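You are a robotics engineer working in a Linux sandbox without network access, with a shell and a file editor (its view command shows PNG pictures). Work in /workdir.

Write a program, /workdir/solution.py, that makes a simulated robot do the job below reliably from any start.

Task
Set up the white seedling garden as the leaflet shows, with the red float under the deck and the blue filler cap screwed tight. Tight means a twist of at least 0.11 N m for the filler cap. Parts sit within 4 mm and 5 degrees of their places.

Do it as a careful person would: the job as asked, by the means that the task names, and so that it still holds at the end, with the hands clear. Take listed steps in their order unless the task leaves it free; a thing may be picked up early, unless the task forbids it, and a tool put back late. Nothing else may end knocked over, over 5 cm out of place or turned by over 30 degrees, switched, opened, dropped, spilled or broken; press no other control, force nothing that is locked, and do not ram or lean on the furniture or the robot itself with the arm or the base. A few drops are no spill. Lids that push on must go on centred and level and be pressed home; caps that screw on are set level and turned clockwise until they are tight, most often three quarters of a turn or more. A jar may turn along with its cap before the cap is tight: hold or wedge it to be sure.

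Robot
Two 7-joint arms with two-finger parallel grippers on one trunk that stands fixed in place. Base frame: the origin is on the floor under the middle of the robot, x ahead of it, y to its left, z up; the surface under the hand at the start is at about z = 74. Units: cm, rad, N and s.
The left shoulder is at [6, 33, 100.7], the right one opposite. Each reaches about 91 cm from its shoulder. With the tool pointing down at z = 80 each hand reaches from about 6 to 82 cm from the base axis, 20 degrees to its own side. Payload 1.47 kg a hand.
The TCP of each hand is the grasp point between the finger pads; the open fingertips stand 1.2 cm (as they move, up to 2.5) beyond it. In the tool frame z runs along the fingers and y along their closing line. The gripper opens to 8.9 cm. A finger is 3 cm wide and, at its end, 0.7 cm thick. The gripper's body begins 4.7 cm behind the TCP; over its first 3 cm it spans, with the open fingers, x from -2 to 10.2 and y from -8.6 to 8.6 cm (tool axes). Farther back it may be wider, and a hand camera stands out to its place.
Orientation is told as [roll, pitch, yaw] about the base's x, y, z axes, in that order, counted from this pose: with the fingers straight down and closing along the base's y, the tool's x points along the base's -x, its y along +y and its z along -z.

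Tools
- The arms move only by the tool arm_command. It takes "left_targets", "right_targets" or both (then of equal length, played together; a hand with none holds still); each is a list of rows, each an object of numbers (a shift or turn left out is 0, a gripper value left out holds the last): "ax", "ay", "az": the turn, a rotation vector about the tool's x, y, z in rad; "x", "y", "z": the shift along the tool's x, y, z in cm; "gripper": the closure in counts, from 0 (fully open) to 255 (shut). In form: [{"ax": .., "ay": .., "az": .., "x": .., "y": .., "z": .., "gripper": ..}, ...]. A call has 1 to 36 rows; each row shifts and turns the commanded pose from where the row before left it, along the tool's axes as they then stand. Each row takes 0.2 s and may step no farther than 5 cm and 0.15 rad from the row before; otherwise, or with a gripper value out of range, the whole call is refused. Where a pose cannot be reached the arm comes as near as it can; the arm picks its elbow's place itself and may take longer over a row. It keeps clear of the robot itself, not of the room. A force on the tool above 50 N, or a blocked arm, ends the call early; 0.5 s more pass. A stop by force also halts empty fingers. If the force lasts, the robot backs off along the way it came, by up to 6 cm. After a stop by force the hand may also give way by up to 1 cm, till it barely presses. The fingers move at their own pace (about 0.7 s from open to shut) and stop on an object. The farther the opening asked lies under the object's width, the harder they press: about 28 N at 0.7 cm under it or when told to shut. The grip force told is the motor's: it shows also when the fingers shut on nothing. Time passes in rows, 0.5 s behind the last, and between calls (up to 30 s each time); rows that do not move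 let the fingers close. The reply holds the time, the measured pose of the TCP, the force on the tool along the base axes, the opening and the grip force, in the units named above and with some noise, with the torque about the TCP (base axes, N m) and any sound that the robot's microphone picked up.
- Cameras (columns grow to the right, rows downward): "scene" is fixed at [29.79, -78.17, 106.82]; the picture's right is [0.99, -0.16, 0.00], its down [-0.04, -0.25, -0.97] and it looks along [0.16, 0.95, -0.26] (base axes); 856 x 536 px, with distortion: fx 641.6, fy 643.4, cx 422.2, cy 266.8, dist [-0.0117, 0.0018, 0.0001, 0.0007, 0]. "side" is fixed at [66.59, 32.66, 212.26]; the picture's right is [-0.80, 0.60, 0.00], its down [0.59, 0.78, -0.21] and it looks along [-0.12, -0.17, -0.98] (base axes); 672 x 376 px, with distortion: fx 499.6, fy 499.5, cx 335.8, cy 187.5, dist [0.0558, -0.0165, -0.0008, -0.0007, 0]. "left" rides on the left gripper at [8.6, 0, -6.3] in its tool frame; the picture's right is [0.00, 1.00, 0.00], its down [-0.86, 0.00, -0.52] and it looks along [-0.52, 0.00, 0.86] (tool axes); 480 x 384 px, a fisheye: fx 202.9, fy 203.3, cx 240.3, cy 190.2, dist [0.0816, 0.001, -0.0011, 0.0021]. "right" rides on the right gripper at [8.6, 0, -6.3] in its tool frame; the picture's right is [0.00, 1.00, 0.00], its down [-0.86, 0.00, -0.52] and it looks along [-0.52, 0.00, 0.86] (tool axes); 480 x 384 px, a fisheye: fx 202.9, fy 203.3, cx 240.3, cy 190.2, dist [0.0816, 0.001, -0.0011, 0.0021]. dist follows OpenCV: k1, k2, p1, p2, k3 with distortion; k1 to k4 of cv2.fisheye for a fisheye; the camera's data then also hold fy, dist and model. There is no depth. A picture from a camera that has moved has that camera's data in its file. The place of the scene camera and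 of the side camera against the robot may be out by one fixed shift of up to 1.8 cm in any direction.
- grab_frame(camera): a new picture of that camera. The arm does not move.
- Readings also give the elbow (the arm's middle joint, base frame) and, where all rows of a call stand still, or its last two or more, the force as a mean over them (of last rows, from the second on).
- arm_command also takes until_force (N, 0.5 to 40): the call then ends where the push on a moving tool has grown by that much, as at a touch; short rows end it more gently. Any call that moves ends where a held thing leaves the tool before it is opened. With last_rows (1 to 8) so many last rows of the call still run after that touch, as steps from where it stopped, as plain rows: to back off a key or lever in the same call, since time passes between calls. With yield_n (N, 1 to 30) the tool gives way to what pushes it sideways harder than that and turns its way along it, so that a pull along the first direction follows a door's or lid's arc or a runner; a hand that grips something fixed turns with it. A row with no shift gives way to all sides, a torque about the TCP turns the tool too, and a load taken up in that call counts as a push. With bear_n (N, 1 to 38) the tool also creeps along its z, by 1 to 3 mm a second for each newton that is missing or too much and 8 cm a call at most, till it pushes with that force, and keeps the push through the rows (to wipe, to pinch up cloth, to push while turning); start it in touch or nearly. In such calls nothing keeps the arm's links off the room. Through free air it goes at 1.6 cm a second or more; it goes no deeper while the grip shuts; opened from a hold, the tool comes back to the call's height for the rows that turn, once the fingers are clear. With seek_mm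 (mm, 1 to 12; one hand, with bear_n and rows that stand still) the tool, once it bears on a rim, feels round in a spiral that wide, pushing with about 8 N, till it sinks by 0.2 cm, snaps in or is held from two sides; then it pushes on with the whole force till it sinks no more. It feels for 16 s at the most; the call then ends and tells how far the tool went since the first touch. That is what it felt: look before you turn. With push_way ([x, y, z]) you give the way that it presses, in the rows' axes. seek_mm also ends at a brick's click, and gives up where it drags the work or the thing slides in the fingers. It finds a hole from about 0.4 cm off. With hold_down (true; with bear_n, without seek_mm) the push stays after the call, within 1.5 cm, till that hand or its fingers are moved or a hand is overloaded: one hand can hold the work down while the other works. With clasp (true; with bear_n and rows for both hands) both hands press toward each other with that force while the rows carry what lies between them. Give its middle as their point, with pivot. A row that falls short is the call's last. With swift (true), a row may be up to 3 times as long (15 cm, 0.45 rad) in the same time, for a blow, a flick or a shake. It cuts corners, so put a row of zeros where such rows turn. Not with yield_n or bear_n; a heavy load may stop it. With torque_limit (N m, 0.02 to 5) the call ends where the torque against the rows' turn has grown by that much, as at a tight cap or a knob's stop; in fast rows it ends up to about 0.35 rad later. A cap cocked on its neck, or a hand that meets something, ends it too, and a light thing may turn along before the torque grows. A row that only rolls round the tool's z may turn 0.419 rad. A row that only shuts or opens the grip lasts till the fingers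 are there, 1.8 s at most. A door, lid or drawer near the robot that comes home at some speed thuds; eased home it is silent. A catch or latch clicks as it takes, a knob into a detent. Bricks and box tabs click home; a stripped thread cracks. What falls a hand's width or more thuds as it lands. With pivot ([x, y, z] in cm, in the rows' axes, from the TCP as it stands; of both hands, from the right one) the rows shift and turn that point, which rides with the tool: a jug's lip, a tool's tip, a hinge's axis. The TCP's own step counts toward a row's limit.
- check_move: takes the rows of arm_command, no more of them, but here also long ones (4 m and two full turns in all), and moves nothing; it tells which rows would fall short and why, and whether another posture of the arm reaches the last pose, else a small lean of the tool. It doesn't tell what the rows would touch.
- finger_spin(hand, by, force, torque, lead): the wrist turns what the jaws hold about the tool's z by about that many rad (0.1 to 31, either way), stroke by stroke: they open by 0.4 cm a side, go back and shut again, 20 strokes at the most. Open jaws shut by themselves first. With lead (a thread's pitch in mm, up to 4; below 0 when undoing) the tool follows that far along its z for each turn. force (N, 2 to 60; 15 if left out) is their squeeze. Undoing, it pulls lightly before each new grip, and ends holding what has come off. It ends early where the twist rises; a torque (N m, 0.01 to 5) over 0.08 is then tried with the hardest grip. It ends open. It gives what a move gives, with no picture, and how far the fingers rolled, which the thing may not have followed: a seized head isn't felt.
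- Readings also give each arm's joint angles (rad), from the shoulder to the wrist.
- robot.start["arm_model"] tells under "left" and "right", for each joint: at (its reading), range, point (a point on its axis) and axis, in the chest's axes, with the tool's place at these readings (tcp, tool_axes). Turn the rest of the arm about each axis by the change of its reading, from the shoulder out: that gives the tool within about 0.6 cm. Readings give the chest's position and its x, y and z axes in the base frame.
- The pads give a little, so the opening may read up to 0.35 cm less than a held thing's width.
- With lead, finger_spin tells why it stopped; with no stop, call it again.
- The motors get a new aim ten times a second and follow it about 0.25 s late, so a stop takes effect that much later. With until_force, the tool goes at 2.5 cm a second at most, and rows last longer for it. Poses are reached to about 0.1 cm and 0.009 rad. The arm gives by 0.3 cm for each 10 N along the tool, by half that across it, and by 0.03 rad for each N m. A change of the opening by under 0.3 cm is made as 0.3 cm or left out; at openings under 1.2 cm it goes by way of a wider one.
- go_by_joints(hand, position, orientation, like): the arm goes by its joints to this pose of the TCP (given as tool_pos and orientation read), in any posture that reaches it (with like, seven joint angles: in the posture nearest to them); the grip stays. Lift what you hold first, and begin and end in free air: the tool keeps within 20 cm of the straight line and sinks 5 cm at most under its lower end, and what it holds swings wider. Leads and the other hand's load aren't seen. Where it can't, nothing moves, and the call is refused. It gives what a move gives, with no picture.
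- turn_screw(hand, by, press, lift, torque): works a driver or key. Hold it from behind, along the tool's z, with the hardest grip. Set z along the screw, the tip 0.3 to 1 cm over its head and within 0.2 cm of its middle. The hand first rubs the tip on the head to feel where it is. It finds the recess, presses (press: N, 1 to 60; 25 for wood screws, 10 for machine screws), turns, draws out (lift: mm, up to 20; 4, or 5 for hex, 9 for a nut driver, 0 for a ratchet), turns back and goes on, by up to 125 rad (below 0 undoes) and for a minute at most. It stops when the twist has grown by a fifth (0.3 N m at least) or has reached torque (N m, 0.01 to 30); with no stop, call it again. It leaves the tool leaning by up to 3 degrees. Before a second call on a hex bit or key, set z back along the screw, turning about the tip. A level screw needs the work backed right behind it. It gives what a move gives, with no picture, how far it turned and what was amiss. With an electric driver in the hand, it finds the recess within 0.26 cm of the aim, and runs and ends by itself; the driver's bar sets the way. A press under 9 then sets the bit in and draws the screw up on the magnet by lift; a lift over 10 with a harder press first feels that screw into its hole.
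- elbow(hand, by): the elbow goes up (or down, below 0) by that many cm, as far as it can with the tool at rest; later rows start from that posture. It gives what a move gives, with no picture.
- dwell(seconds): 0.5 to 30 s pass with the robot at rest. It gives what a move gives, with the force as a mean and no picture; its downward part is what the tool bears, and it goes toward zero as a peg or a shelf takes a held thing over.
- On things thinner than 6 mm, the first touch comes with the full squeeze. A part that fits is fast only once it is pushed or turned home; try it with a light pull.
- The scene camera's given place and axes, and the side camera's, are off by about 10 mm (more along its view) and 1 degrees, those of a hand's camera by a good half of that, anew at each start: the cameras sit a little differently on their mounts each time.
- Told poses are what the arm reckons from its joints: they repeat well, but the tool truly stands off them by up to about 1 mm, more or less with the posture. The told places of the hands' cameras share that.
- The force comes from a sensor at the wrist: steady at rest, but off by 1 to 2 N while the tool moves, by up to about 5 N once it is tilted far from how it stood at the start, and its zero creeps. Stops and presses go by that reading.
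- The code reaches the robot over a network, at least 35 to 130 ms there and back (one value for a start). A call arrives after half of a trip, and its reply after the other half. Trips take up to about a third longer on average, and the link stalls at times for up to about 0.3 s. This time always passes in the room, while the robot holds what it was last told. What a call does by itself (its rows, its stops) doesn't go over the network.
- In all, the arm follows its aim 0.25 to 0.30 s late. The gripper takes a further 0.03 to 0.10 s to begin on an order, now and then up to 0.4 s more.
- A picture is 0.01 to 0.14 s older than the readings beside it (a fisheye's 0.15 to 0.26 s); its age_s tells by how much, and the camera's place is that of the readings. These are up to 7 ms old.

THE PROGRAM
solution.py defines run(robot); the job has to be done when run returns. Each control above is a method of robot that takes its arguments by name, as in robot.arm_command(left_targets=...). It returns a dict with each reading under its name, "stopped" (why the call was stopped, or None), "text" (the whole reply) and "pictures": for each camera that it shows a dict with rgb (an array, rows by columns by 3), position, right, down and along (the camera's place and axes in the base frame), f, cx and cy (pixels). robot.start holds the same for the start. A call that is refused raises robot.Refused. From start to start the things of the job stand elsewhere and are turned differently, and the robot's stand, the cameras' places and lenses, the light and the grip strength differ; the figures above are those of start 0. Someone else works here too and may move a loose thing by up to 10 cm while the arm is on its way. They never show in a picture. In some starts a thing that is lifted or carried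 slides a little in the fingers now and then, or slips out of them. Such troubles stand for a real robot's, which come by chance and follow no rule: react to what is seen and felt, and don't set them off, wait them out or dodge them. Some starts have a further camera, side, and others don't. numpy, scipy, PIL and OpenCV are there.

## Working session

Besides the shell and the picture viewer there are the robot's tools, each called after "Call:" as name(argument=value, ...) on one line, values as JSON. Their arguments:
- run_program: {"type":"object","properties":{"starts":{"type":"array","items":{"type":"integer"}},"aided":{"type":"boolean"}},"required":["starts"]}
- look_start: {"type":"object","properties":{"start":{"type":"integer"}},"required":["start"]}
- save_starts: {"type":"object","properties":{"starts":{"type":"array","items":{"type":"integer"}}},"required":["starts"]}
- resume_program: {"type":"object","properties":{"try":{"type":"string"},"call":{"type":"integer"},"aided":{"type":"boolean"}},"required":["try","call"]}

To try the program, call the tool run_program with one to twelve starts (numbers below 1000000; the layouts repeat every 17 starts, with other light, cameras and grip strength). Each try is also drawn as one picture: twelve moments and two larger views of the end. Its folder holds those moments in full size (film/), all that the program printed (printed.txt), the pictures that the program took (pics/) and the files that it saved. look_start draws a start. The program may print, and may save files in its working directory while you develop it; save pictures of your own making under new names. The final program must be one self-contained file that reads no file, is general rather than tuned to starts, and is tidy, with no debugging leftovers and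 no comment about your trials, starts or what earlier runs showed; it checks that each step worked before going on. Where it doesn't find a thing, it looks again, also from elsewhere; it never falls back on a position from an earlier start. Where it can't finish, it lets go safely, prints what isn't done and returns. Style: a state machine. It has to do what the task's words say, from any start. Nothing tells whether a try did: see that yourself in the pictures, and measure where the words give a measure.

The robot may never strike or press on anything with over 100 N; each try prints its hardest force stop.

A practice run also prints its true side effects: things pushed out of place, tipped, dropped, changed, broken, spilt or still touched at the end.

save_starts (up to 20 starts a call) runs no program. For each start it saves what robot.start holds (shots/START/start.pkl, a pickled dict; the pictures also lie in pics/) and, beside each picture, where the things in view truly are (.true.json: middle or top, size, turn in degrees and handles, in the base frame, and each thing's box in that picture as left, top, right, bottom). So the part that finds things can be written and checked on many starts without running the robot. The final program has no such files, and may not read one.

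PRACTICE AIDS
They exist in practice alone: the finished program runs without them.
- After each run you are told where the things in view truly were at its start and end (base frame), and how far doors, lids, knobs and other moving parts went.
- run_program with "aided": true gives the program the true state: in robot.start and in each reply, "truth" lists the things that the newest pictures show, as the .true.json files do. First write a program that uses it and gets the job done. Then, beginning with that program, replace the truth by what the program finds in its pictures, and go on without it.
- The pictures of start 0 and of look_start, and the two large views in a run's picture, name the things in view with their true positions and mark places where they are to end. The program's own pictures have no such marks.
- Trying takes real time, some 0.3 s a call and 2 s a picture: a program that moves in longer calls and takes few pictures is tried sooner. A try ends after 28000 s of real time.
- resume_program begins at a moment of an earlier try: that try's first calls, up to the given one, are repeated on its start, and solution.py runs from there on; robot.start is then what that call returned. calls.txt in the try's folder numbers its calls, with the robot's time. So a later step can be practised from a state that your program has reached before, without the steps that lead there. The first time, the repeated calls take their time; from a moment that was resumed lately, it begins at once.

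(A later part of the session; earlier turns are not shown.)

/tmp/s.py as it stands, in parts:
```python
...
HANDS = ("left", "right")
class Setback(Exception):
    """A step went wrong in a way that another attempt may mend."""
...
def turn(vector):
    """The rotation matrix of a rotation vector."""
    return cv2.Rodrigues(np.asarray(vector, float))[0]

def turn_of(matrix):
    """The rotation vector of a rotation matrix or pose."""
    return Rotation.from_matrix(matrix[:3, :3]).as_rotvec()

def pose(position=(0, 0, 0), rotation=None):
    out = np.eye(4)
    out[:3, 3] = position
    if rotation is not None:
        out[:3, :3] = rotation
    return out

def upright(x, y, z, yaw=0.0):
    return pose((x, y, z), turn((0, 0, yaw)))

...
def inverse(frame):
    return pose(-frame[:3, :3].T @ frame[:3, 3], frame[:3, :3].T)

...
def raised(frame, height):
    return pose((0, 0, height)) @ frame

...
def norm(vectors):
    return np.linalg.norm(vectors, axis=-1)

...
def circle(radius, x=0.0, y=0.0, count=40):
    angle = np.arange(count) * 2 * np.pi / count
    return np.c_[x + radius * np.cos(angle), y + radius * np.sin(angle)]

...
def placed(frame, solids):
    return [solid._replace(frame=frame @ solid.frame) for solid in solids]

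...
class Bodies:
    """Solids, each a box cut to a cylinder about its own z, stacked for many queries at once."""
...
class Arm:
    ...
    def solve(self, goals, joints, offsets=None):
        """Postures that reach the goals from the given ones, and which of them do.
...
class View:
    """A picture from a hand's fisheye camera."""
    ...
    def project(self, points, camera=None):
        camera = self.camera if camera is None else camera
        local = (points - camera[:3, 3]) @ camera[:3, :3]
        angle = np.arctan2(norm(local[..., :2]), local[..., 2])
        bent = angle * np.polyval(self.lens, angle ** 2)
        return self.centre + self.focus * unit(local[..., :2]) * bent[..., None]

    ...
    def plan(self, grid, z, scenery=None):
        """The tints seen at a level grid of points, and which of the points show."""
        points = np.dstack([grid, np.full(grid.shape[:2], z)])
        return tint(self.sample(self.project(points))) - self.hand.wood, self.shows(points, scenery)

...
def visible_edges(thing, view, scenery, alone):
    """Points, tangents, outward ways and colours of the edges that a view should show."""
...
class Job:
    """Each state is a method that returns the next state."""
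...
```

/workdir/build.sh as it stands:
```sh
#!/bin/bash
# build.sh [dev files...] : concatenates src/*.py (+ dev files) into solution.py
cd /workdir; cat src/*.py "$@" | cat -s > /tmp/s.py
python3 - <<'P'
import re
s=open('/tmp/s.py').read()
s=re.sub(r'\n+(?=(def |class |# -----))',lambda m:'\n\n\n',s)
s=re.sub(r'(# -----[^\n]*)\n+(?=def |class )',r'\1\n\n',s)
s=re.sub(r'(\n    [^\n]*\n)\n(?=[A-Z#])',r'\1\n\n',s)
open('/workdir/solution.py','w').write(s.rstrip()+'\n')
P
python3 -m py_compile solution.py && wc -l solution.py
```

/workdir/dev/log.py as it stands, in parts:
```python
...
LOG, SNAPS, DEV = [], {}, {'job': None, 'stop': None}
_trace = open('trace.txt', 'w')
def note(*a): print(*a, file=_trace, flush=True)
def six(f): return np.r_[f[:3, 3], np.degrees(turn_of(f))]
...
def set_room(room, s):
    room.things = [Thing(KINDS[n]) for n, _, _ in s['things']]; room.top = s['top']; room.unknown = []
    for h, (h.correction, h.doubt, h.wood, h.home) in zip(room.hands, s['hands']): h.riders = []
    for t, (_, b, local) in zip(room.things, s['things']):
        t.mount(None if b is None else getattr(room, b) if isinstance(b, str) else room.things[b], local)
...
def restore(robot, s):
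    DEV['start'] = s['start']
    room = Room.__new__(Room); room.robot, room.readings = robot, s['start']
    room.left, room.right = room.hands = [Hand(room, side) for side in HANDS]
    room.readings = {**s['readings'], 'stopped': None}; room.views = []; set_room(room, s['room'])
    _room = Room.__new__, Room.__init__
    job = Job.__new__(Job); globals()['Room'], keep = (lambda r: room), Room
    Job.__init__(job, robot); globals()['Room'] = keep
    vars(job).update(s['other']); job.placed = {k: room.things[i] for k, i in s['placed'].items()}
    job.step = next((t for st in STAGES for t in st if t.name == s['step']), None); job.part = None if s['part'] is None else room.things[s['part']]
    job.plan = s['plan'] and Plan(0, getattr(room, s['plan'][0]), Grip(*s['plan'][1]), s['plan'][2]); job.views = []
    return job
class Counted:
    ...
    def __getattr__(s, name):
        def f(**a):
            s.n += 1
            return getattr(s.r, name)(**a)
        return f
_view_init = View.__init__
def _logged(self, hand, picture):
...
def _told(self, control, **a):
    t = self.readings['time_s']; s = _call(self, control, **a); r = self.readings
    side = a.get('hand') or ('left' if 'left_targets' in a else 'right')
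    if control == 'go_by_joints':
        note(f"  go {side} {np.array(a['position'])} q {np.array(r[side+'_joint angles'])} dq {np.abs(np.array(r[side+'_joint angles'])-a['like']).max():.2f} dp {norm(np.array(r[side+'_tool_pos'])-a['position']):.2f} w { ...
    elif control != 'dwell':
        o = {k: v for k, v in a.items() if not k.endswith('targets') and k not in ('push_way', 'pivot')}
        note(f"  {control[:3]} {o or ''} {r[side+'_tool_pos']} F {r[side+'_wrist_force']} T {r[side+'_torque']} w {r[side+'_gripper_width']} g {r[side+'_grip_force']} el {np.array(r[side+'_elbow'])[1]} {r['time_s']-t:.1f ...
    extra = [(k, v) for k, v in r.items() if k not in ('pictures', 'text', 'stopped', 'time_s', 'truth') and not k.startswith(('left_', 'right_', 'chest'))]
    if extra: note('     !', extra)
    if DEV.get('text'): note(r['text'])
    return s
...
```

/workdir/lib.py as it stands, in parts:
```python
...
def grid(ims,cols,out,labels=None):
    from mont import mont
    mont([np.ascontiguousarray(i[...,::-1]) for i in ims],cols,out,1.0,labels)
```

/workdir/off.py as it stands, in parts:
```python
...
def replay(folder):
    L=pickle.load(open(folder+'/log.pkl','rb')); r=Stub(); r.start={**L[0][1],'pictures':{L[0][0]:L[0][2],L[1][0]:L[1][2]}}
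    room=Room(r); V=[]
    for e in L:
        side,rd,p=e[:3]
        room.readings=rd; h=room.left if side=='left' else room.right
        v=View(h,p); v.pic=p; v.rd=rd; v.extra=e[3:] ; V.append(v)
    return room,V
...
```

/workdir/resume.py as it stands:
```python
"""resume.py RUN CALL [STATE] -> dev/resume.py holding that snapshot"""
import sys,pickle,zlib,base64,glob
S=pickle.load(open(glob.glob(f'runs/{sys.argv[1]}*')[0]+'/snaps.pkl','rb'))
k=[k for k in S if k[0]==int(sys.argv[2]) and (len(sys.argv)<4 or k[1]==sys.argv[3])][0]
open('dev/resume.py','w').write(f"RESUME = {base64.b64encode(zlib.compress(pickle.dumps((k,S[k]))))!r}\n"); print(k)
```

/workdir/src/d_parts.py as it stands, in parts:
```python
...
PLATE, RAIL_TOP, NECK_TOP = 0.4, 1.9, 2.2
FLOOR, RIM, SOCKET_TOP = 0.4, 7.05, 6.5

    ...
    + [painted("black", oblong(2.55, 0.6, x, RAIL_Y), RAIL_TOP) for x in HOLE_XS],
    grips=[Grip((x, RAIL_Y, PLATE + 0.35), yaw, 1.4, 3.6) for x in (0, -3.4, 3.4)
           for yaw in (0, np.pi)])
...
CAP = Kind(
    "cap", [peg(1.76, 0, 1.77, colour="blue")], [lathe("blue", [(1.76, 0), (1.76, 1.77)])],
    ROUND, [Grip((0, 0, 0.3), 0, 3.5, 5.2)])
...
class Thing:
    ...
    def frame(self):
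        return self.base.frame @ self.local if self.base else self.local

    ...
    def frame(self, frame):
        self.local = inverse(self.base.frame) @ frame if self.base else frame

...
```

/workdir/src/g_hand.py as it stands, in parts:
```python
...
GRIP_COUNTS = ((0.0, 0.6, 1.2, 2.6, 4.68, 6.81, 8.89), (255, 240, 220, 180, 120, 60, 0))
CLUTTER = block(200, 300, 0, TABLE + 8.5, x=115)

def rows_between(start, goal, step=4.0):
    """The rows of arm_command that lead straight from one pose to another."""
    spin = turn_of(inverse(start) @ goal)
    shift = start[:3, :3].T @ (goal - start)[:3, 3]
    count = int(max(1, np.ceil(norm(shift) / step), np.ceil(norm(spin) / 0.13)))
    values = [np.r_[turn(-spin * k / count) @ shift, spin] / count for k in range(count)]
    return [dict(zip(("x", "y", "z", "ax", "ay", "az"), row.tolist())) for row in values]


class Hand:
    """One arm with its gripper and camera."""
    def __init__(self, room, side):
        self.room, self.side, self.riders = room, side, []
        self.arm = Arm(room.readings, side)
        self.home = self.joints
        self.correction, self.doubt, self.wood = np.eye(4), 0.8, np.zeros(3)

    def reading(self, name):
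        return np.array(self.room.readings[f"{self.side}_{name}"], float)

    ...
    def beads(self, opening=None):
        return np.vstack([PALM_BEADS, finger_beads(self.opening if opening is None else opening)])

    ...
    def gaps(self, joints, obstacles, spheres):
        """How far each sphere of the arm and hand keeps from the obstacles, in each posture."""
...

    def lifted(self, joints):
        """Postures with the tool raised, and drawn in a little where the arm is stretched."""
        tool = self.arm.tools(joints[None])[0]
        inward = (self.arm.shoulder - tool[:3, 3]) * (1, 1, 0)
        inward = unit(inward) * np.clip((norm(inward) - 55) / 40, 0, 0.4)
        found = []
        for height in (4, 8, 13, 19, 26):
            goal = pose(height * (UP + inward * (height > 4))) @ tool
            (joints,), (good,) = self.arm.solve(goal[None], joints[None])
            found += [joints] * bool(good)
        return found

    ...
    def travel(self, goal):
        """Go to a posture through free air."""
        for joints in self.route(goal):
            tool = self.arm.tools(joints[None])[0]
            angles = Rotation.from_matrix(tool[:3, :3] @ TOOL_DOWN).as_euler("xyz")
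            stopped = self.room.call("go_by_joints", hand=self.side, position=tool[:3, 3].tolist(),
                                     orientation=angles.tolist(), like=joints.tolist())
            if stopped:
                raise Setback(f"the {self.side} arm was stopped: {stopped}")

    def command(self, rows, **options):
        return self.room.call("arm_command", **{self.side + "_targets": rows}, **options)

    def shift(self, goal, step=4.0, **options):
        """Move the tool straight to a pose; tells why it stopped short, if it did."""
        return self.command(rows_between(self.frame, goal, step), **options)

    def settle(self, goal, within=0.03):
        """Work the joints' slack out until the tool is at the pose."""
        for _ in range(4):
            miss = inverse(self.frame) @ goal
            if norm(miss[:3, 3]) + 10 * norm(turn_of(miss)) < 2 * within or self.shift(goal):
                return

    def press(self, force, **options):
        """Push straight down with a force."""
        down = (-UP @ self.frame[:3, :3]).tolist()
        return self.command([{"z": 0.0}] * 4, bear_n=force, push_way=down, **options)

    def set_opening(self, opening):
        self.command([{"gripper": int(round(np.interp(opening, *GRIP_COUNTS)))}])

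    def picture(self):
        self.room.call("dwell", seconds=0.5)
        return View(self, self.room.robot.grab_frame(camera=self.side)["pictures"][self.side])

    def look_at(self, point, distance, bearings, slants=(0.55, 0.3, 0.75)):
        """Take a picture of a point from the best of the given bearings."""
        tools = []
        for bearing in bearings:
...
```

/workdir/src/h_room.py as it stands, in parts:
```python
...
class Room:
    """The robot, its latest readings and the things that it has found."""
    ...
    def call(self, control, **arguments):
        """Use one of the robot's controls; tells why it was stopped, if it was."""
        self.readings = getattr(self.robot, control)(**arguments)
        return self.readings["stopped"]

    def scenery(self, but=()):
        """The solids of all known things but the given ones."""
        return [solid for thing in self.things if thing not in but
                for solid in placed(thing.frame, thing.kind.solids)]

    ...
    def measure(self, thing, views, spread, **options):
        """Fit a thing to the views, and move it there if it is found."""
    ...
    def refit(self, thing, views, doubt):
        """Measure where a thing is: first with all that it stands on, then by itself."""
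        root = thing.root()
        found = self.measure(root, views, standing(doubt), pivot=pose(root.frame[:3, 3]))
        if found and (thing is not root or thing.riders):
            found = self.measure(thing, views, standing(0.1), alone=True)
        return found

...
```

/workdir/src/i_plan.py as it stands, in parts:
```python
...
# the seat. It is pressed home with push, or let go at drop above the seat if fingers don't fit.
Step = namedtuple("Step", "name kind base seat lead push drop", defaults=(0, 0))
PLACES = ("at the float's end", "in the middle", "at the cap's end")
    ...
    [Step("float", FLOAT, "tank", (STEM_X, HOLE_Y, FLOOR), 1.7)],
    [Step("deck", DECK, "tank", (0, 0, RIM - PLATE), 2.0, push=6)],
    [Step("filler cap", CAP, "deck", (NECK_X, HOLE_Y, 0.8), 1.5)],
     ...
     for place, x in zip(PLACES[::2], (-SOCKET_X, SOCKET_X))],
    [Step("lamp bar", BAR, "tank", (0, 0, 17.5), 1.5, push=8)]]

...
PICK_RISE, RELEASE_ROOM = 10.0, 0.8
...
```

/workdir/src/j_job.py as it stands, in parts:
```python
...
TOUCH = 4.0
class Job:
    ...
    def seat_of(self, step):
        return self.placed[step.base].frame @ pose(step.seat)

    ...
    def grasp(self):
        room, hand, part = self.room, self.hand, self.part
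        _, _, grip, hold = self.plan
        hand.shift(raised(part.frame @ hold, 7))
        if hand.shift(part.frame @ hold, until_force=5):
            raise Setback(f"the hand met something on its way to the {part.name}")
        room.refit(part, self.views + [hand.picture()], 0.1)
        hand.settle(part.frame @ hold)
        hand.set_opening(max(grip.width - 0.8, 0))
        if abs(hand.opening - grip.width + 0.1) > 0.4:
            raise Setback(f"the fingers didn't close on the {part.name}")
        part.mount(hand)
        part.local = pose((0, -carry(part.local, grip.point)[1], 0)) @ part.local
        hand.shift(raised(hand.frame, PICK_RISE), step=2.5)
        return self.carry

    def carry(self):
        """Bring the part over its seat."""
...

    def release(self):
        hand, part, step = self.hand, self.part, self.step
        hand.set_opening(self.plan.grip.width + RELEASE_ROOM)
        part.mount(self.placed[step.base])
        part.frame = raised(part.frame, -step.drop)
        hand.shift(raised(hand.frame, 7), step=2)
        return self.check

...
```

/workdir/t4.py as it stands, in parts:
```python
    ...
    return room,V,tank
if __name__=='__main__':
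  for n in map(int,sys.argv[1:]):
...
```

```bash
cd /workdir && grep -v "^  go\|^  pic" runs/008_start60/trace.txt | cut -c1-210; head -5 runs/008_start60/calls.txt | cut -c1-200; tail -3 runs/008_start60/calls.txt | cut -c1-200
cat > show.py <<'E'
"""show.py RUN pic:thing[:half] ... -> v/a.png; thing index/name in the room state of the NEXT picture (after the fits)"""
from off import *
_o=open; exec(open('dev/log.py').read().split("_view_init =")[0].replace("open('trace.txt', 'w')","sys.stdout"))
def load(run):
    L=pickle.load(open(glob.glob(f'runs/{run}*')[0]+'/log.pkl','rb')); S=pickle.load(open(glob.glob(f'runs/{run}*')[0]+'/snaps.pkl','rb'))
    s=list(S.values())[-1]; room=Room.__new__(Room); room.readings=s['start']; room.left,room.right=room.hands=[Hand(room,x) for x in HANDS]
    return L,S,room
def at(L,room,i):
    side,rd,p,st=L[i]; set_room(room,st); room.readings=rd; v=View(getattr(room,side),p); v.pic=p; return v
def whole(v,room,dots=True,gain=1.3,scale=1.5):
    im=cv2.resize((255*np.clip(v.pic['rgb']*gain/255,0,1)**.8).astype(np.uint8),None,fx=scale,fy=scale,interpolation=cv2.INTER_CUBIC); B=Bodies(room.scenery())
    for t in room.things if dots else []:
        if t.kind.edges:
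            for u in (v.project(visible_edges(t,v,B,True)[0])+.5)*scale-.5: cv2.circle(im,(int(u[0]*16),int(u[1]*16)),10,(255,0,255),-1,cv2.LINE_AA,4)
    return im
if __name__=='__main__':
    L,S,room=load(sys.argv[1]); ims=[]
    for a in sys.argv[2:]:
        i=int(a.strip('n')); ims.append(whole(at(L,room,i),room,'n' not in a))
    lib.grid(ims,2 if len(ims)<5 else 3,'v/a.png',sys.argv[2:])
E
grep pic runs/008_start60/trace.txt | tail -1
```

```text
[0] SURVEY t=0
    found deck 0.89 [ 34.49 -10.04  74.     0.     0.   -89.63]
    found deck 0.84 [ 34.49 -10.12  74.    -0.    -0.   -90.09]
    found lamp bar 0.80 [44.12 -9.15 74.    0.    0.   88.55]
    found tank 0.67 [ 56.97  -7.57  74.    -0.    -0.   -92.65]
    found rack 0.61 [ 49.15 -37.89  74.     0.     0.   -89.81]
    found leaflet 0.57 [ 70.76 -64.4   74.     0.     0.   -89.84]
    found leaflet 0.60 [ 66.31  -3.51  74.    -0.    -0.   -92.19]
    found deck 0.88 [ 34.59 -10.06  74.    -0.    -0.   -90.02]
    found deck 0.91 [ 34.62 -10.02  74.     0.     0.   -89.81]
    found float 0.71 [ 30.93 -29.37  74.     0.     0.     0.  ]
    found cap 0.90 [ 35.43 -40.76  74.     0.     0.     0.  ]
    found net cup 0.69 [73.32 33.07 74.    0.    0.    0.  ]
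    found net cup 0.62 [45.51 13.93 74.    0.    0.    0.  ]
    found net cup 0.54 [28.76 15.92 74.    0.    0.    0.  ]
    found plug 0.74 [37.16 14.08 74.    0.    0.    0.  ]
    found plug 0.70 [55.47 36.32 74.    0.    0.    0.  ]
    found plug 0.67 [32.53 23.6  74.    0.    0.    0.  ]
    found dome 0.58 [47.62 39.19 74.    0.    0.    0.  ]
    found dome 0.49 [47.74 22.33 74.    0.    0.    0.  ]
    found dome 0.42 [57.9  17.08 74.    0.    0.    0.  ]
[46] CHOOSE t=68
[46] APPROACH t=68 float [ 30.93 -29.37] right cost 1.1 tilt 0.00
  arm  [30.03,-45.95,114.02] F [-0.2,0.1,-0.3] T [-0.02,-0.03,-0.01] w 2.56 g 0.0 el -26.89 13.8s 
     ! [("right joints allow a turn about the tool's z of", [5.061, -4.363])]
    fit float 0.68 93 d [ 0.01  0.04 -0.03 -0.04  0.08  0.  ]
[50] GRASP t=84
  arm  [30.89,-29.27,89.37] F [-0.1,-0.1,-0.2] T [0.01,-0.02,0.0] w 2.56 g 0.1 el -35.22 0.9s 
     ! [("right joints allow a turn about the tool's z of", [4.538, -3.84])]
  arm {'until_force': 5} [30.96,-29.35,82.29] F [0.0,0.0,0.0] T [-0.01,-0.01,-0.01] w 2.56 g 0.0 el -34.39 3.4s 
     ! [("right joints allow a turn about the tool's z of", [4.189, -3.491])]
    fit float 0.71 193 d [-0.03 -0.04  0.02 -0.02  0.04  0.  ]
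  arm  [30.97,-29.35,82.31] F [-0.2,-0.2,0.0] T [0.02,-0.02,0.0] w 2.56 g 0.1 el -34.4 0.9s 
     ! [("right joints allow a turn about the tool's z of", [4.189, -3.491])]
  arm  [30.98,-29.35,82.43] F [0.2,-0.2,0.4] T [0.03,0.03,-0.01] w 2.56 g 0.0 el -34.4 0.8s 
     ! [("right joints allow a turn about the tool's z of", [4.189, -3.491])]
  arm  [30.85,-29.39,82.32] F [-0.2,0.2,0.0] T [-0.04,-0.04,-0.01] w 2.56 g 0.1 el -34.4 0.8s 
     ! [("right joints allow a turn about the tool's z of", [4.189, -3.491])]
  arm  [30.97,-29.36,82.4] F [0.1,0.0,0.1] T [-0.01,0.0,-0.02] w 2.56 g 0.0 el -34.5 0.8s 
     ! [("right joints allow a turn about the tool's z of", [4.189, -3.491])]
  arm  [30.97,-29.36,82.41] F [0.1,0.3,-0.1] T [-0.04,0.02,-0.01] w 0.65 g 27.5 el -34.5 1.2s 
     ! [("right joints allow a turn about the tool's z of", [4.189, -3.491])]
  arm  [30.86,-29.39,92.38] F [0.0,0.3,0.0] T [-0.05,-0.01,0.0] w 0.65 g 27.5 el -35.4 1.4s 
     ! [("right joints allow a turn about the tool's z of", [4.712, -3.84])]
[60] CARRY t=96
[63] AIM t=101
    fit float 0.56 49 d [-0.03  0.02  0.02 -0.08 -0.67 -0.  ]
    fit tank 0.86 207 d [ 0.07 -0.04 -0.07 -0.11  0.01  0.08]
  arm  [58.77,4.56,85.22] F [0.3,0.5,-0.4] T [-0.07,0.05,0.0] w 0.65 g 27.0 el -19.8 1.3s 
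     ! [("right joints allow a turn about the tool's z of", [4.363, -2.443])]
  arm  [58.74,4.53,85.27] F [-0.5,0.3,-0.4] T [-0.04,-0.08,0.0] w 0.65 g 26.9 el -19.9 0.8s 
     ! [("right joints allow a turn about the tool's z of", [4.363, -2.443])]
  arm  [58.79,4.66,85.2] F [-0.5,-0.1,-0.6] T [0.01,-0.07,0.0] w 0.65 g 27.5 el -19.71 0.8s 
     ! [("right joints allow a turn about the tool's z of", [4.363, -2.443])]
  arm  [58.75,4.55,85.35] F [-0.4,0.1,0.2] T [-0.03,-0.05,-0.01] w 0.65 g 26.8 el -19.79 0.8s 
     ! [("right joints allow a turn about the tool's z of", [4.363, -2.443])]
    fit float 0.53 36 d [ 0.03  0.01 -0.01 -0.03  0.61 -0.  ]
    fit tank 0.85 350 d [-0.   -0.04 -0.05 -0.12  0.02  0.02]
  arm  [58.76,4.55,85.06] F [-0.3,0.1,-0.4] T [-0.02,-0.06,0.0] w 0.65 g 27.9 el -19.82 1.0s 
     ! [("right joints allow a turn about the tool's z of", [4.363, -2.443])]
  arm  [58.74,4.56,85.19] F [-0.2,-0.1,-0.3] T [0.01,-0.02,0.0] w 0.65 g 26.8 el -19.61 0.8s 
     ! [("right joints allow a turn about the tool's z of", [4.363, -2.443])]
  arm  [58.74,4.56,85.19] F [-0.2,0.0,0.1] T [0.01,-0.02,0.0] w 0.65 g 27.0 el -19.61 0.8s 
     ! [("right joints allow a turn about the tool's z of", [4.363, -2.443])]
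  arm  [58.74,4.57,85.19] F [-0.3,0.1,-0.2] T [-0.01,-0.05,-0.01] w 0.65 g 27.7 el -19.61 0.7s 
     ! [("right joints allow a turn about the tool's z of", [4.363, -2.443])]
[75] SEAT t=110
  arm {'until_force': 4.0} [58.71,4.59,83.03] F [0.3,1.0,0.2] T [-0.05,-0.05,0.0] w 0.65 g 27.4 el -19.4 3.3s stopped in row 13 (right hand): the force on the tool changed by as much as was asked; the commanded
     ! [("right joints allow a turn about the tool's z of", [4.363, -2.443]), ('stopped in row 13 (right hand)', "the force on the tool changed by as much as was asked; the commanded pose now lies on the row's 
[76] RELEASE t=113 off [-0.04 -0.02  0.17  0.14 -0.02 -0.25]
  arm  [58.71,4.59,83.03] F [0.0,0.2,-0.1] T [-0.04,0.0,0.0] w 1.4 g 0.1 el -19.4 1.0s 
     ! [("right joints allow a turn about the tool's z of", [4.363, -2.443])]
  arm  [58.74,4.5,90.03] F [0.1,0.4,-0.5] T [-0.05,0.01,0.0] w 1.4 g 0.0 el -20.21 1.4s 
     ! [("right joints allow a turn about the tool's z of", [4.189, -2.443])]
[78] CHECK t=116
    fit tank 0.76 257 d [ 0.01 -0.    0.04 -0.09 -0.    0.07]
    fit tank 0.78 174 d [ 0.    0.01  0.03 -0.02  0.01  0.03]
    fit float 0.72 83 d [ 0.04 -0.   -0.04  0.11 -0.49 -0.  ]
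[80] CHOOSE t=117 off [ 0.   -0.02  0.13  0.25 -0.52 -0.25]
[80] APPROACH t=117 deck [ 34.62 -10.02] right cost 1.0 tilt 0.00
  arm  [58.75,4.52,90.02] F [0.1,0.5,-0.7] T [-0.08,0.02,-0.01] w 3.6 g 0.1 el -20.21 1.9s 
     ! [("right joints allow a turn about the tool's z of", [4.189, -2.443])]
    fit deck 0.88 270 d [ 0.01 -0.02 -0.   -0.01 -0.07 -0.06]
[84] GRASP t=122
  arm  [30.79,-10.07,84.27] F [-0.3,0.3,0.3] T [-0.05,-0.05,0.0] w 3.6 g 0.1 el -34.01 0.9s 
     ! [("right joints allow a turn about the tool's z of", [4.712, -2.269])]
  arm {'until_force': 5} [30.83,-10.02,77.19] F [0.1,0.2,0.1] T [-0.04,0.02,0.0] w 3.6 g 0.1 el -29.41 3.4s 
     ! [("right joints allow a turn about the tool's z of", [3.84, -2.094])]
    fit deck 0.82 428 d [ 0.01 -0.    0.01 -0.01 -0.15 -0.02]
  arm  [30.81,-10.09,77.22] F [-0.4,0.3,-0.1] T [-0.06,-0.06,0.0] w 3.6 g 0.0 el -29.51 0.9s 
     ! [("right joints allow a turn about the tool's z of", [3.84, -2.094])]
  arm  [30.84,-9.97,77.22] F [-0.1,0.4,-0.3] T [-0.06,-0.02,0.0] w 3.6 g 0.0 el -29.5 0.8s 
     ! [("right joints allow a turn about the tool's z of", [3.84, -2.094])]
  arm  [30.82,-10.11,77.23] F [0.3,0.4,-0.3] T [-0.06,0.04,0.0] w 3.6 g 0.0 el -29.51 0.8s 
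     ! [("right joints allow a turn about the tool's z of", [3.84, -2.094])]
  arm  [30.81,-10.1,77.23] F [0.1,0.3,-0.3] T [-0.05,0.01,0.0] w 3.6 g 0.1 el -29.51 0.8s 
     ! [("right joints allow a turn about the tool's z of", [3.84, -2.094])]
  arm  [30.81,-9.99,77.32] F [-0.3,0.0,0.3] T [-0.17,-0.03,-0.03] w 1.2 g 17.4 el -29.61 1.7s 
     ! [("right joints allow a turn about the tool's z of", [3.84, -2.094])]
  arm  [30.81,-10.02,87.29] F [-0.5,0.3,-1.2] T [-0.04,-0.04,0.0] w 1.2 g 17.0 el -35.41 1.4s 
     ! [("right joints allow a turn about the tool's z of", [4.712, -2.967])]
[94] CARRY t=134
[96] AIM t=137
    fit deck 0.69 128 d [-0.02  0.07 -0.03 -0.   -0.1  -0.12]
    fit tank 0.00 0 d [0. 0. 0. 0. 0. 0.]
cpu 25.263540884999998
1 2.1 s go_by_joints
2 3.2 s dwell
3 3.3 s grab_frame
4 5.3 s go_by_joints
5 6.4 s dwell
96 136.7 s go_by_joints
97 137.7 s dwell
98 137.8 s grab_frame
  pic 23
```

```bash
cd /workdir && python3 - <<'E'
p='dev/log.py'; s=open(p).read()
s=s.replace("if k not in ('pictures', 'text', 'stopped', 'time_s', 'truth') and not k.startswith(('left_', 'right_', 'chest'))]","if k not in ('pictures', 'text', 'stopped', 'time_s', 'truth') and not k.startswith(('left', 'right', 'chest', 'stopped'))]")
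s=s.replace("""{r['time_s']-t:.1f}s {s or ''}".replace(', ', ','))""","""{r['time_s']-t:.1f}s {(s or '')[:17] + (s or '')[28:90]}".replace(', ', ','))""")
s=s.replace("        return f\n","        return f\n",1)
open(p,'w').write(s)
E
cat > dev/x.py <<'E'
def _exp(job):
    h = job.hand; h.shift(raised(h.frame, 3)); rng = np.random.default_rng(0)
    out = []
    for axis in 'xy':
        for d in [0.03] * 10 + [-0.03] * 10:
            h.command([{axis: d}]); out.append((axis, d, h.frame, h.joints))
    for k in range(6):
        h.command([{'z': -2.0}]); out.append(('z', -2, h.frame, h.joints))
        h.command([{'z': 0.2}] * 10); out.append(('z', 2, h.frame, h.joints))
    for k in range(3):
        job.room.call('dwell', seconds=1.0); out.append(('w', 0, h.frame, h.joints))
    f0, q0 = out[0][2:]
    for a, d, f, q in out: print(a, d, six(inverse(f0) @ f), np.round((q - q0) * 1000).astype(int), file=open('exp.txt', 'a'))
Job.aim = _exp
E
python3 resume.py 008 96 && ./build.sh dev/log.py dev/resume.py dev/x.py
```

```text
(96, 'aim')
1477 solution.py
```

Call:
resume_program(try="008_start60", call=96)

```text
start 60: the program ran to its end; ended at 195 s after 56 calls; force stops 0; side effects: garden deck is still touched; picture: runs/009_start60/film.png
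truly, at the start (base frame, cm): garden tank middle [56.8, -7.5, 77.5], turned -93.0 degrees; level float middle [30.8, -29.3, 78.1], turned 46.0 degrees; garden deck middle [34.5, -10.0, 75.1], turned -90.0 degrees; net cup middle [28.7, 16.0, 76.5], turned -47.0 degrees; seedling plug middle [32.5, 23.6, 76.6], turned -145.0 degrees; clear dome middle [47.9, 22.6, 76.3], turned -111.0 degrees; kale marker middle [49.0, -37.7, 77.5], turned -90.0 degrees; net cup middle [45.5, 14.0, 76.5], turned -90.0 degrees; seedling plug middle [37.1, 14.1, 76.6], turned -168.0 degrees; clear dome middle [47.8, 39.3, 76.3], turned -32.0 degrees; basil marker middle [54.0, -37.8, 77.5], turned -90.0 degrees; net cup middle [73.6, 33.3, 76.5], turned -16.0 degrees; seedling plug middle [55.4, 36.3, 76.6], turned -73.0 degrees; clear dome middle [58.0, 17.2, 76.3], turned 90.0 degrees; chard marker middle [44.0, -37.7, 77.5], turned -90.0 degrees; lamp post middle [60.6, -35.1, 83.5], turned -90.0 degrees
truly, at the end (base frame, cm): garden tank middle [56.8, -7.5, 77.5], turned -93.0 degrees; level float middle [58.6, 4.5, 78.7], turned 103.0 degrees; garden deck middle [57.0, -7.6, 89.3], turned -92.0 degrees; net cup middle [28.7, 16.0, 76.5], turned -47.0 degrees; seedling plug middle [32.5, 23.6, 76.6], turned -145.0 degrees; clear dome middle [47.9, 22.6, 76.3], turned -111.0 degrees; kale marker middle [49.0, -37.7, 77.5], turned -90.0 degrees; net cup middle [45.5, 14.0, 76.5], turned -90.0 degrees; seedling plug middle [37.1, 14.1, 76.6], turned -168.0 degrees; clear dome middle [47.8, 39.3, 76.3], turned -32.0 degrees; basil marker middle [54.0, -37.8, 77.5], turned -90.0 degrees; net cup middle [73.6, 33.3, 76.5], turned -16.0 degrees; seedling plug middle [55.4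, 36.3, 76.6], turned -73.0 degrees; clear dome middle [58.0, 17.2, 76.3], turned 90.0 degrees; chard marker middle [44.0, -37.7, 77.5], turned -90.0 degrees; lamp post middle [60.6, -35.1, 83.5], turned -90.0 degrees
```

```bash
cd /workdir && cat runs/009_start60/printed.txt; cat runs/009_start60/exp.txt | sed 's/  */ /g' | cut -c1-100
```

```text
x 0.03 [0. 0. 0. 0. 0. 0.] [0 0 0 0 0 0 0]
x 0.03 [-0. 0. -0.01 -0. 0.11 -0. ] [0 0 0 0 0 0 0]
x 0.03 [-0. 0. -0.01 -0. 0.11 -0. ] [0 0 0 0 0 0 0]
x 0.03 [ 0.1 0.07 -0.07 -0.06 0.11 0. ] [ 1 2 0 -5 0 2 1]
x 0.03 [ 0.09 0.06 -0.03 0. 0. 0. ] [ 1 2 0 -4 0 2 0]
x 0.03 [ 0.09 0.07 -0.04 -0. 0.11 -0. ] [ 1 2 0 -4 0 2 0]
x 0.03 [ 0.23 -0.01 0.03 0. 0. 0. ] [ 3 4 1 -5 -2 2 3]
x 0.03 [ 0.2 0. -0.05 -0. 0.11 -0. ] [ 1 2 1 -5 0 2 3]
x 0.03 [ 0.2 0. -0.04 -0. 0.11 -0. ] [ 1 2 1 -5 0 2 3]
x 0.03 [0.3 0.05 0.02 0. 0. 0. ] [ 3 6 1 -9 -2 2 5]
x -0.03 [ 0.27 0.06 -0.03 -0. 0.11 -0. ] [ 3 6 1 -9 -2 4 3]
x -0.03 [ 0.27 0.06 -0.02 -0. 0.11 -0. ] [ 3 6 1 -9 -2 4 3]
x -0.03 [ 0.16 0.01 -0.07 -0. 0.11 -0. ] [ 1 2 1 -5 0 4 3]
x -0.03 [ 0.17 0.01 -0.02 0. 0. 0. ] [ 1 2 1 -5 -2 2 3]
x -0.03 [ 0.18 0.01 -0.03 -0. 0.11 -0. ] [ 1 2 1 -5 -2 2 3]
x -0.03 [ 0.02 0.06 0.02 -0. 0.11 -0. ] [ 0 2 0 -2 0 0 0]
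x -0.03 [ 0.04 0.05 0.01 -0. 0.11 -0. ] [ 0 2 0 -2 0 0 0]
x -0.03 [ 0.03 0.04 -0.02 0. 0. 0. ] [ 0 2 0 -4 0 2 0]
x -0.03 [ 0.04 0.05 -0.07 -0. 0.11 -0. ] [ 0 0 0 -4 0 2 0]
x -0.03 [-0.06 0.02 0.02 -0. 0.11 -0. ] [-2 -1 0 2 0 0 -2]
y 0.03 [-0.05 0.03 0. -0. 0.11 -0. ] [-2 -1 0 2 0 0 -2]
y 0.03 [-0. 0.15 -0.07 -0. 0.11 -0. ] [-2 4 0 -5 0 4 -2]
y 0.03 [-0.01 0.14 -0.06 -0. 0.11 -0. ] [-2 2 0 -5 0 4 -2]
y 0.03 [-0. 0.14 -0.07 -0. 0.11 -0. ] [-2 2 0 -5 0 4 -2]
y 0.03 [-0. 0.14 -0.07 -0. 0.11 -0. ] [-2 2 0 -5 0 4 -2]
y 0.03 [-0.07 0.24 0.01 0. 0. 0. ] [-4 6 0 -7 0 2 -4]
y 0.03 [-0.04 0.24 -0.06 -0. 0.11 -0. ] [-2 4 0 -7 0 4 -4]
y 0.03 [-0.04 0.23 -0.05 -0. 0.11 -0. ] [-2 4 0 -7 0 4 -4]
y 0.03 [-0.09 0.3 0.01 0. 0. 0. ] [ -4 7 0 -11 0 4 -6]
y 0.03 [-0.07 0.29 -0.04 -0. 0.11 -0. ] [ -4 6 0 -11 0 4 -4]
y -0.03 [-0.07 0.29 -0.02 -0. 0.11 -0. ] [ -4 6 0 -11 0 4 -4]
y -0.03 [-0.07 0.29 -0.02 -0. 0.11 -0. ] [ -4 6 0 -11 0 4 -4]
y -0.03 [-0.07 0.29 -0.03 -0. 0.11 -0. ] [ -4 6 0 -11 0 4 -4]
y -0.03 [-0.02 0.19 0.02 0. 0. 0. ] [-2 4 0 -5 0 2 -2]
y -0.03 [-0.03 0.2 -0.03 -0. 0.11 -0. ] [-2 4 0 -7 0 2 -2]
y -0.03 [-0.03 0.2 -0.02 -0. 0.11 -0. ] [-2 4 0 -7 0 2 -2]
y -0.03 [-0.03 0.2 -0.02 -0. 0.11 -0. ] [-2 4 0 -7 0 2 -2]
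y -0.03 [ 0. 0.11 -0.07 -0.06 0.11 -0.06] [-2 2 1 -4 0 2 -2]
y -0.03 [-0.03 0.11 -0.02 0. 0. 0. ] [-2 2 1 -4 0 2 -2]
y -0.03 [-0.02 0.12 -0.04 -0. 0.11 -0. ] [-2 2 1 -4 0 2 -2]
z -2 [-0.04 0.04 -2.06 -0. 0.11 -0. ] [ -4 -21 3 -33 -2 55 0]
z 2 [-0.03 0.06 0.02 0. 0. 0. ] [-6 0 5 0 -2 0 0]
z -2 [ 0.03 -0. -2.01 -0. -0. -0.06] [ -7 -21 7 -33 -2 55 0]
z 2 [-0.01 0.03 -0.02 0. 0. 0. ] [-9 -1 8 0 -4 2 1]
z -2 [ 0.02 -0.01 -2. 0. 0. 0. ] [-11 -19 12 -33 -4 55 1]
z 2 [-0.03 0.02 -0.02 -0. 0.11 -0. ] [-13 -1 14 0 -6 2 1]
z -2 [-0.02 0.03 -2.05 -0. 0.11 -0. ] [-14 -21 15 -33 -4 55 1]
z 2 [-0.04 0.02 -0.04 0. 0. 0. ] [-16 -1 17 2 -6 0 3]
z -2 [-0.05 0.01 -2.06 0. 0. 0. ] [-18 -21 19 -33 -6 55 1]
z 2 [-0.04 0.05 -0.02 0. 0. 0. ] [-20 0 21 -2 -7 2 3]
z -2 [ 0.01 -0. -1.96 0. 0. 0. ] [-21 -19 22 -33 -7 53 3]
z 2 [-0.01 0.01 -0.04 0. 0. 0. ] [-23 0 24 -2 -7 2 5]
w 0 [-0.01 0.02 -0.07 -0. 0.11 -0. ] [-23 -1 24 -2 -7 2 5]
w 0 [-0.01 0.02 -0.07 -0. 0.11 -0. ] [-23 -1 24 -2 -7 2 5]
w 0 [-0.01 0.01 -0.07 -0. 0.11 -0. ] [-23 -1 24 -2 -7 2 5]
```

```bash
cd /workdir
python3 - <<'E'
p='src/g_hand.py'; s=open(p).read()
a=s.index('    def command(self, rows'); b=s.index('    def set_opening(')
s=s[:a]+'''    def command(self, rows, **options):
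        """Play rows; tells why they were cut short, if they were."""
        stopped = self.room.call("arm_command", **{self.side + "_targets": rows}, **options)
        if stopped or "bear_n" in options:
            self.aim = self.frame
        return stopped

    def shift(self, goal, step=4.0, **options):
        """Move the tool straight to a pose."""
        miss = inverse(self.frame) @ self.aim
        start = self.aim if norm(miss[:3, 3]) + 20 * norm(turn_of(miss)) < 0.25 else self.frame
        self.aim = goal
        return self.command(rows_between(start, goal, step), **options)

    def swing(self, centre, angle, step, **options):
        """Turn the tool about the upright line through a point."""
        count = min(int(np.ceil(abs(angle) / step)), MOST_ROWS)
        row = dict(zip(("ax", "ay", "az"), (self.frame[2, :3] * angle / count).tolist()))
        pivot = carry(inverse(self.frame), centre).tolist()
        return self.command([row] * count, pivot=pivot, **options)

    def bearing(self, force):
        """The options that make the tool push straight down with a force."""
        return {"bear_n": force, "push_way": (-self.frame[2, :3]).tolist()}

    def press(self, force, **options):
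        return self.command([{"z": 0.0}] * 4, **self.bearing(force), **options)

'''+s[b:]
s=s.replace('''            if stopped:
                raise Setback(f"the {self.side} arm was stopped''','''            self.aim = tool
            if stopped:
                raise Setback(f"the {self.side} arm was stopped''')
s=s.replace("        self.home = self.joints\n","        self.home, self.aim = self.joints, self.frame\n")
s=s.replace("CLUTTER = block","MOST_ROWS = 36\nCLUTTER = block")
s=s.replace("count = int(max(1, np.ceil(norm(shift) / step), np.ceil(norm(spin) / 0.13)))","count = min(int(max(norm(shift) / step, norm(spin) / 0.13)) + 1, MOST_ROWS)")
s=s.replace('''    def lifted(self''','''    def swing_room(self, centre, sense, spheres, obstacles):
        """How far the tool can turn about the upright line through a point, up to half a turn."""
        joints, about = self.joints[None], pose(centre)
        for angle in sense * np.arange(1, 22) * 0.15:
            goal = about @ upright(0, 0, 0, angle) @ inverse(about) @ self.frame
            joints, good = self.arm.solve(goal[None], joints)
            if not good[0] or self.gaps(joints, obstacles, spheres).min() < 0:
                break
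        return angle - sense * 0.15

    def lifted(self''')
open(p,'w').write(s)

p='src/d_parts.py'; s=open(p).read()
s=s.replace("FLOOR, RIM, SOCKET_TOP = 0.4,","FLOOR, RIM, SOCKET_TOP = 0.55,").replace("yaw, 1.4, 3.6)","yaw, 1.3, 3.0)")
open(p,'w').write(s)

p='src/i_plan.py'; s=open(p).read()
s=s.replace('''Step = namedtuple("Step", "name kind base seat lead push drop", defaults=(0, 0))''','''# A part that would hide its base from the camera is first held aside by peek.
Step = namedtuple("Step", "name kind base seat lead push drop peek", defaults=(0, 0, 0))''')
s=s.replace("2.0, push=6)],","2.0, push=6, peek=6)],").replace("1.5, push=8)]]","1.5, push=8, peek=-7)]]")
open(p,'w').write(s)

p='src/j_job.py'; s=open(p).read()
s=s.replace("hand.settle(part.frame @ hold)","hand.shift(part.frame @ hold)")
a=s.index('        views = []\n        for doubt'); b=s.index('    def release(')
s=s[:a]+'''        views, height = [], (hand.frame - self.goal())[2, 3]
        if step.peek:
            hand.shift(pose(step.peek * self.seat_of(step)[:3, 1]) @ hand.aim)
        for doubt in (0.5, 0.1):
            views.append(hand.picture())
            if not room.measure(part, views[-1:], np.array([0.1, 0.03, 0.1, 0.003, 0.02, 0.003]), pivot=hand.frame):
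                raise Setback(f"the {part.name} isn't in the hand")
            if not room.refit(self.placed[step.base], views, doubt):
                raise Setback("the tank isn't where it was")
            if step.peek and len(views) == 1:
                hand.shift(self.goal(height))
            hand.shift(self.goal(step.lead + 0.6))
        return self.seat

    def seat(self):
        hand, part, step = self.hand, self.part, self.step
        hand.shift(self.goal(step.drop or -1.5), step=0.2, until_force=TOUCH)
        if step.push:
            hand.press(step.push)
        return self.tighten if step.kind is CAP else self.release

    def tighten(self):
        """Turn the cap clockwise, stroke by stroke. Bearing down on it holds the tank still."""
        room, hand, grip = self.room, self.hand, self.plan.grip
        centre, obstacles = self.part.frame[:3, 3], Bodies(room.obstacles(hand))
        for _ in range(6):
            angle = hand.swing_room(centre, -1, hand.beads(), obstacles)
            if angle and hand.swing(centre, angle, 0.09, torque_limit=0.2, **hand.bearing(8)):
                room.call("dwell", seconds=0.5)
                return self.release
            hand.set_opening(grip.width + RELEASE_ROOM)
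            hand.swing(centre, hand.swing_room(centre, 1, hand.beads(), obstacles), 0.14)
            hand.set_opening(grip.width - 0.8)
        raise Setback("the cap doesn't get tight")

'''+s[b:]
open(p,'w').write(s)
p='dev/log.py'; s=open(p).read()
s=s.replace("room.readings = {**s['readings'], 'stopped': None};","room.readings = {**s['readings'], 'stopped': None}; room.left.aim, room.right.aim = room.left.frame, room.right.frame;")
s=s.replace("{r[side+'_tool_pos']} F","{r[side+'_tool_pos']} m{(getattr(self, side).frame - getattr(self, side).aim)[:3, 3]} F")
s=s.replace("    elif control != 'dwell':","    elif control == 'dwell' and DEV.get('state') == 'tighten':\n        note('  dwell', r[DEV['job'].hand.side + '_wrist_force'], r[DEV['job'].hand.side + '_torque'])\n    elif control != 'dwell':")
open(p,'w').write(s)
E
./build.sh dev/log.py dev/resume.py
```

```text
1500 solution.py
```

Call:
resume_program(try="008_start60", call=96)

```text
start 60: the program ran to its end; ended at 142 s after 7 calls; force stops 0; side effects: garden deck is still touched; picture: runs/010_start60/film.png
truly, at the start (base frame, cm): garden tank middle [56.8, -7.5, 77.5], turned -93.0 degrees; level float middle [30.8, -29.3, 78.1], turned 46.0 degrees; garden deck middle [34.5, -10.0, 75.1], turned -90.0 degrees; net cup middle [28.7, 16.0, 76.5], turned -47.0 degrees; seedling plug middle [32.5, 23.6, 76.6], turned -145.0 degrees; clear dome middle [47.9, 22.6, 76.3], turned -111.0 degrees; kale marker middle [49.0, -37.7, 77.5], turned -90.0 degrees; net cup middle [45.5, 14.0, 76.5], turned -90.0 degrees; seedling plug middle [37.1, 14.1, 76.6], turned -168.0 degrees; clear dome middle [47.8, 39.3, 76.3], turned -32.0 degrees; basil marker middle [54.0,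 -37.8, 77.5], turned -90.0 degrees; net cup middle [73.6, 33.3, 76.5], turned -16.0 degrees; seedling plug middle [55.4, 36.3, 76.6], turned -73.0 degrees; clear dome middle [58.0, 17.2, 76.3], turned 90.0 degrees; chard marker middle [44.0, -37.7, 77.5], turned -90.0 degrees; lamp post middle [60.6, -35.1, 83.5], turned -90.0 degrees
truly, at the end (base frame, cm): garden tank middle [56.8, -7.5, 77.5], turned -93.0 degrees; level float middle [58.6, 4.5, 78.7], turned 103.0 degrees; garden deck middle [56.9, -7.1, 84.5], turned -92.0 degrees; net cup middle [28.7, 16.0, 76.5], turned -47.0 degrees; seedling plug middle [32.5, 23.6, 76.6], turned -145.0 degrees; clear dome middle [47.9, 22.6, 76.3], turned -111.0 degrees; kale marker middle [49.0, -37.7, 77.5], turned -90.0 degrees; net cup middle [45.5, 14.0, 76.5], turned -90.0 degrees; seedling plug middle [37.1, 14.1, 76.6], turned -168.0 degrees; clear dome middle [47.8, 39.3, 76.3], turned -32.0 degrees; basil marker middle [54.0, -37.8, 77.5], turned -90.0 degrees; net cup middle [73.6, 33.3, 76.5], turned -16.0 degrees; seedling plug middle [55.4, 36.3, 76.6], turned -73.0 degrees; clear dome middle [58.0, 17.2, 76.3], turned 90.0 degrees; chard marker middle [44.0, -37.7, 77.5], turned -90.0 degrees; lamp post middle [60.6, -35.1, 83.5], turned -90.0 degrees
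Setback: the tank isn't where it was
```

```bash
cd /workdir && cat runs/010_start60/trace.txt | cut -c1-200; python3 show.py 010 0 1
```

```text
[96] AIM t=137
  arm  [59.3,-7.69,89.05] m[0.03 0.06 0.04] F [-0.1,0.3,-1.5] T [-0.03,0.01,-0.01] w 1.2 g 17.2 el -25.32 1.0s 
  pic 0
    fit deck 0.65 122 d [ 0.01  0.06 -0.01 -0.07 -0.12 -0.11]
    fit tank 0.97 80 d [-0.04  0.44 -0.05 -0.   -0.   -0.05]
    fit tank 0.95 79 d [-0.02 -0.01 -0.03  0.   -0.    0.  ]
  arm  [53.09,-6.9,88.87] m[-0.04  0.03 -0.07] F [0.5,0.1,-1.5] T [-0.01,0.12,0.01] w 1.2 g 17.9 el -26.3 1.2s 
  arm  [53.07,-6.96,86.63] m[-0.06 -0.03  0.  ] F [0.0,-0.1,-1.2] T [0.02,0.04,0.0] w 1.2 g 17.7 el -26.1 1.0s 
  pic 1
    fit deck 0.73 136 d [-0.02  0.04 -0.01  0.08  0.05 -0.14]
    fit tank 0.25 9 d [-0.05  0.    0.    0.   -0.01  0.09]
cpu 0.227611051
```

View /workdir/v/a.png

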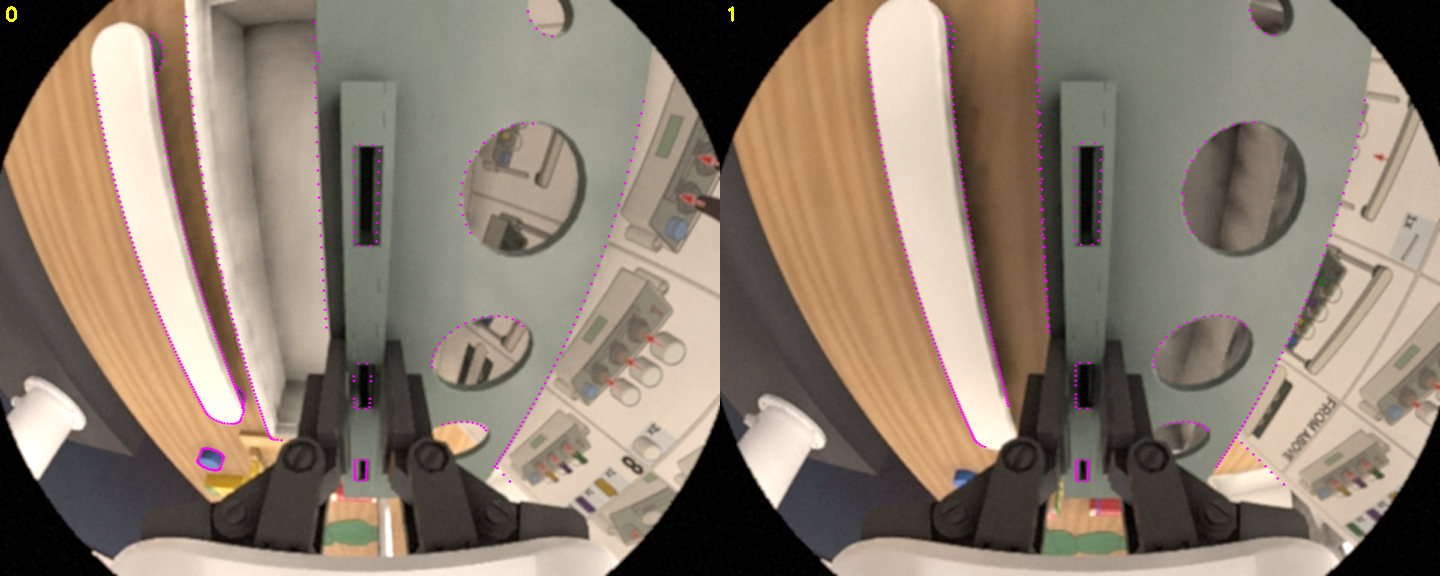

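```bash
cd /workdir && cat > dev/x.py <<'E'
def probe(job, offsets, depth=-0.6, force=8):
    h, step = job.hand, job.step
    for o in offsets:
        S = job.seat_of(step); off = lambda z: S @ upright(o[0], o[1], 0, o[2] if len(o) > 2 else 0) @ inverse(S) @ job.goal(z)
        h.shift(off(step.lead + 0.5)); s = h.shift(off(depth), step=0.2, until_force=4)
        a = six(inverse(S) @ job.part.frame); fa = h.reading('wrist_force')
        h.press(force); b = six(inverse(S) @ job.part.frame); fb = h.reading('wrist_force')
        print(o, 'touch', a[:3], fa, 'pressed', b, fb, h.reading('torque'), file=open('exp.txt', 'a'))
        h.shift(raised(h.frame, 0.5), step=0.25); print('      pull', h.reading('wrist_force'), file=open('exp.txt', 'a'))
        h.shift(raised(h.frame, step.lead + 0.2), step=1)
E
cat > dev/y.py <<'E'
def _exp(job):
    job.room.measure(job.part, [job.hand.picture()], np.array([0.1, 0.03, 0.1, 0.003, 0.02, 0.003]), pivot=job.hand.frame)
    probe(job, [(0, 0), (0.15, 0), (-0.15, 0), (0, 0.15), (0, -0.15), (0.3, 0), (-0.3, 0), (0, 0.3), (0, -0.3), (0, 0)])
    job.hand.set_opening(2.2); job.hand.shift(raised(job.hand.frame, 7)); job.hand.picture()
Job.aim = _exp
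E
./build.sh dev/log.py dev/resume.py dev/x.py dev/y.py
```

```text
1519 solution.py
```

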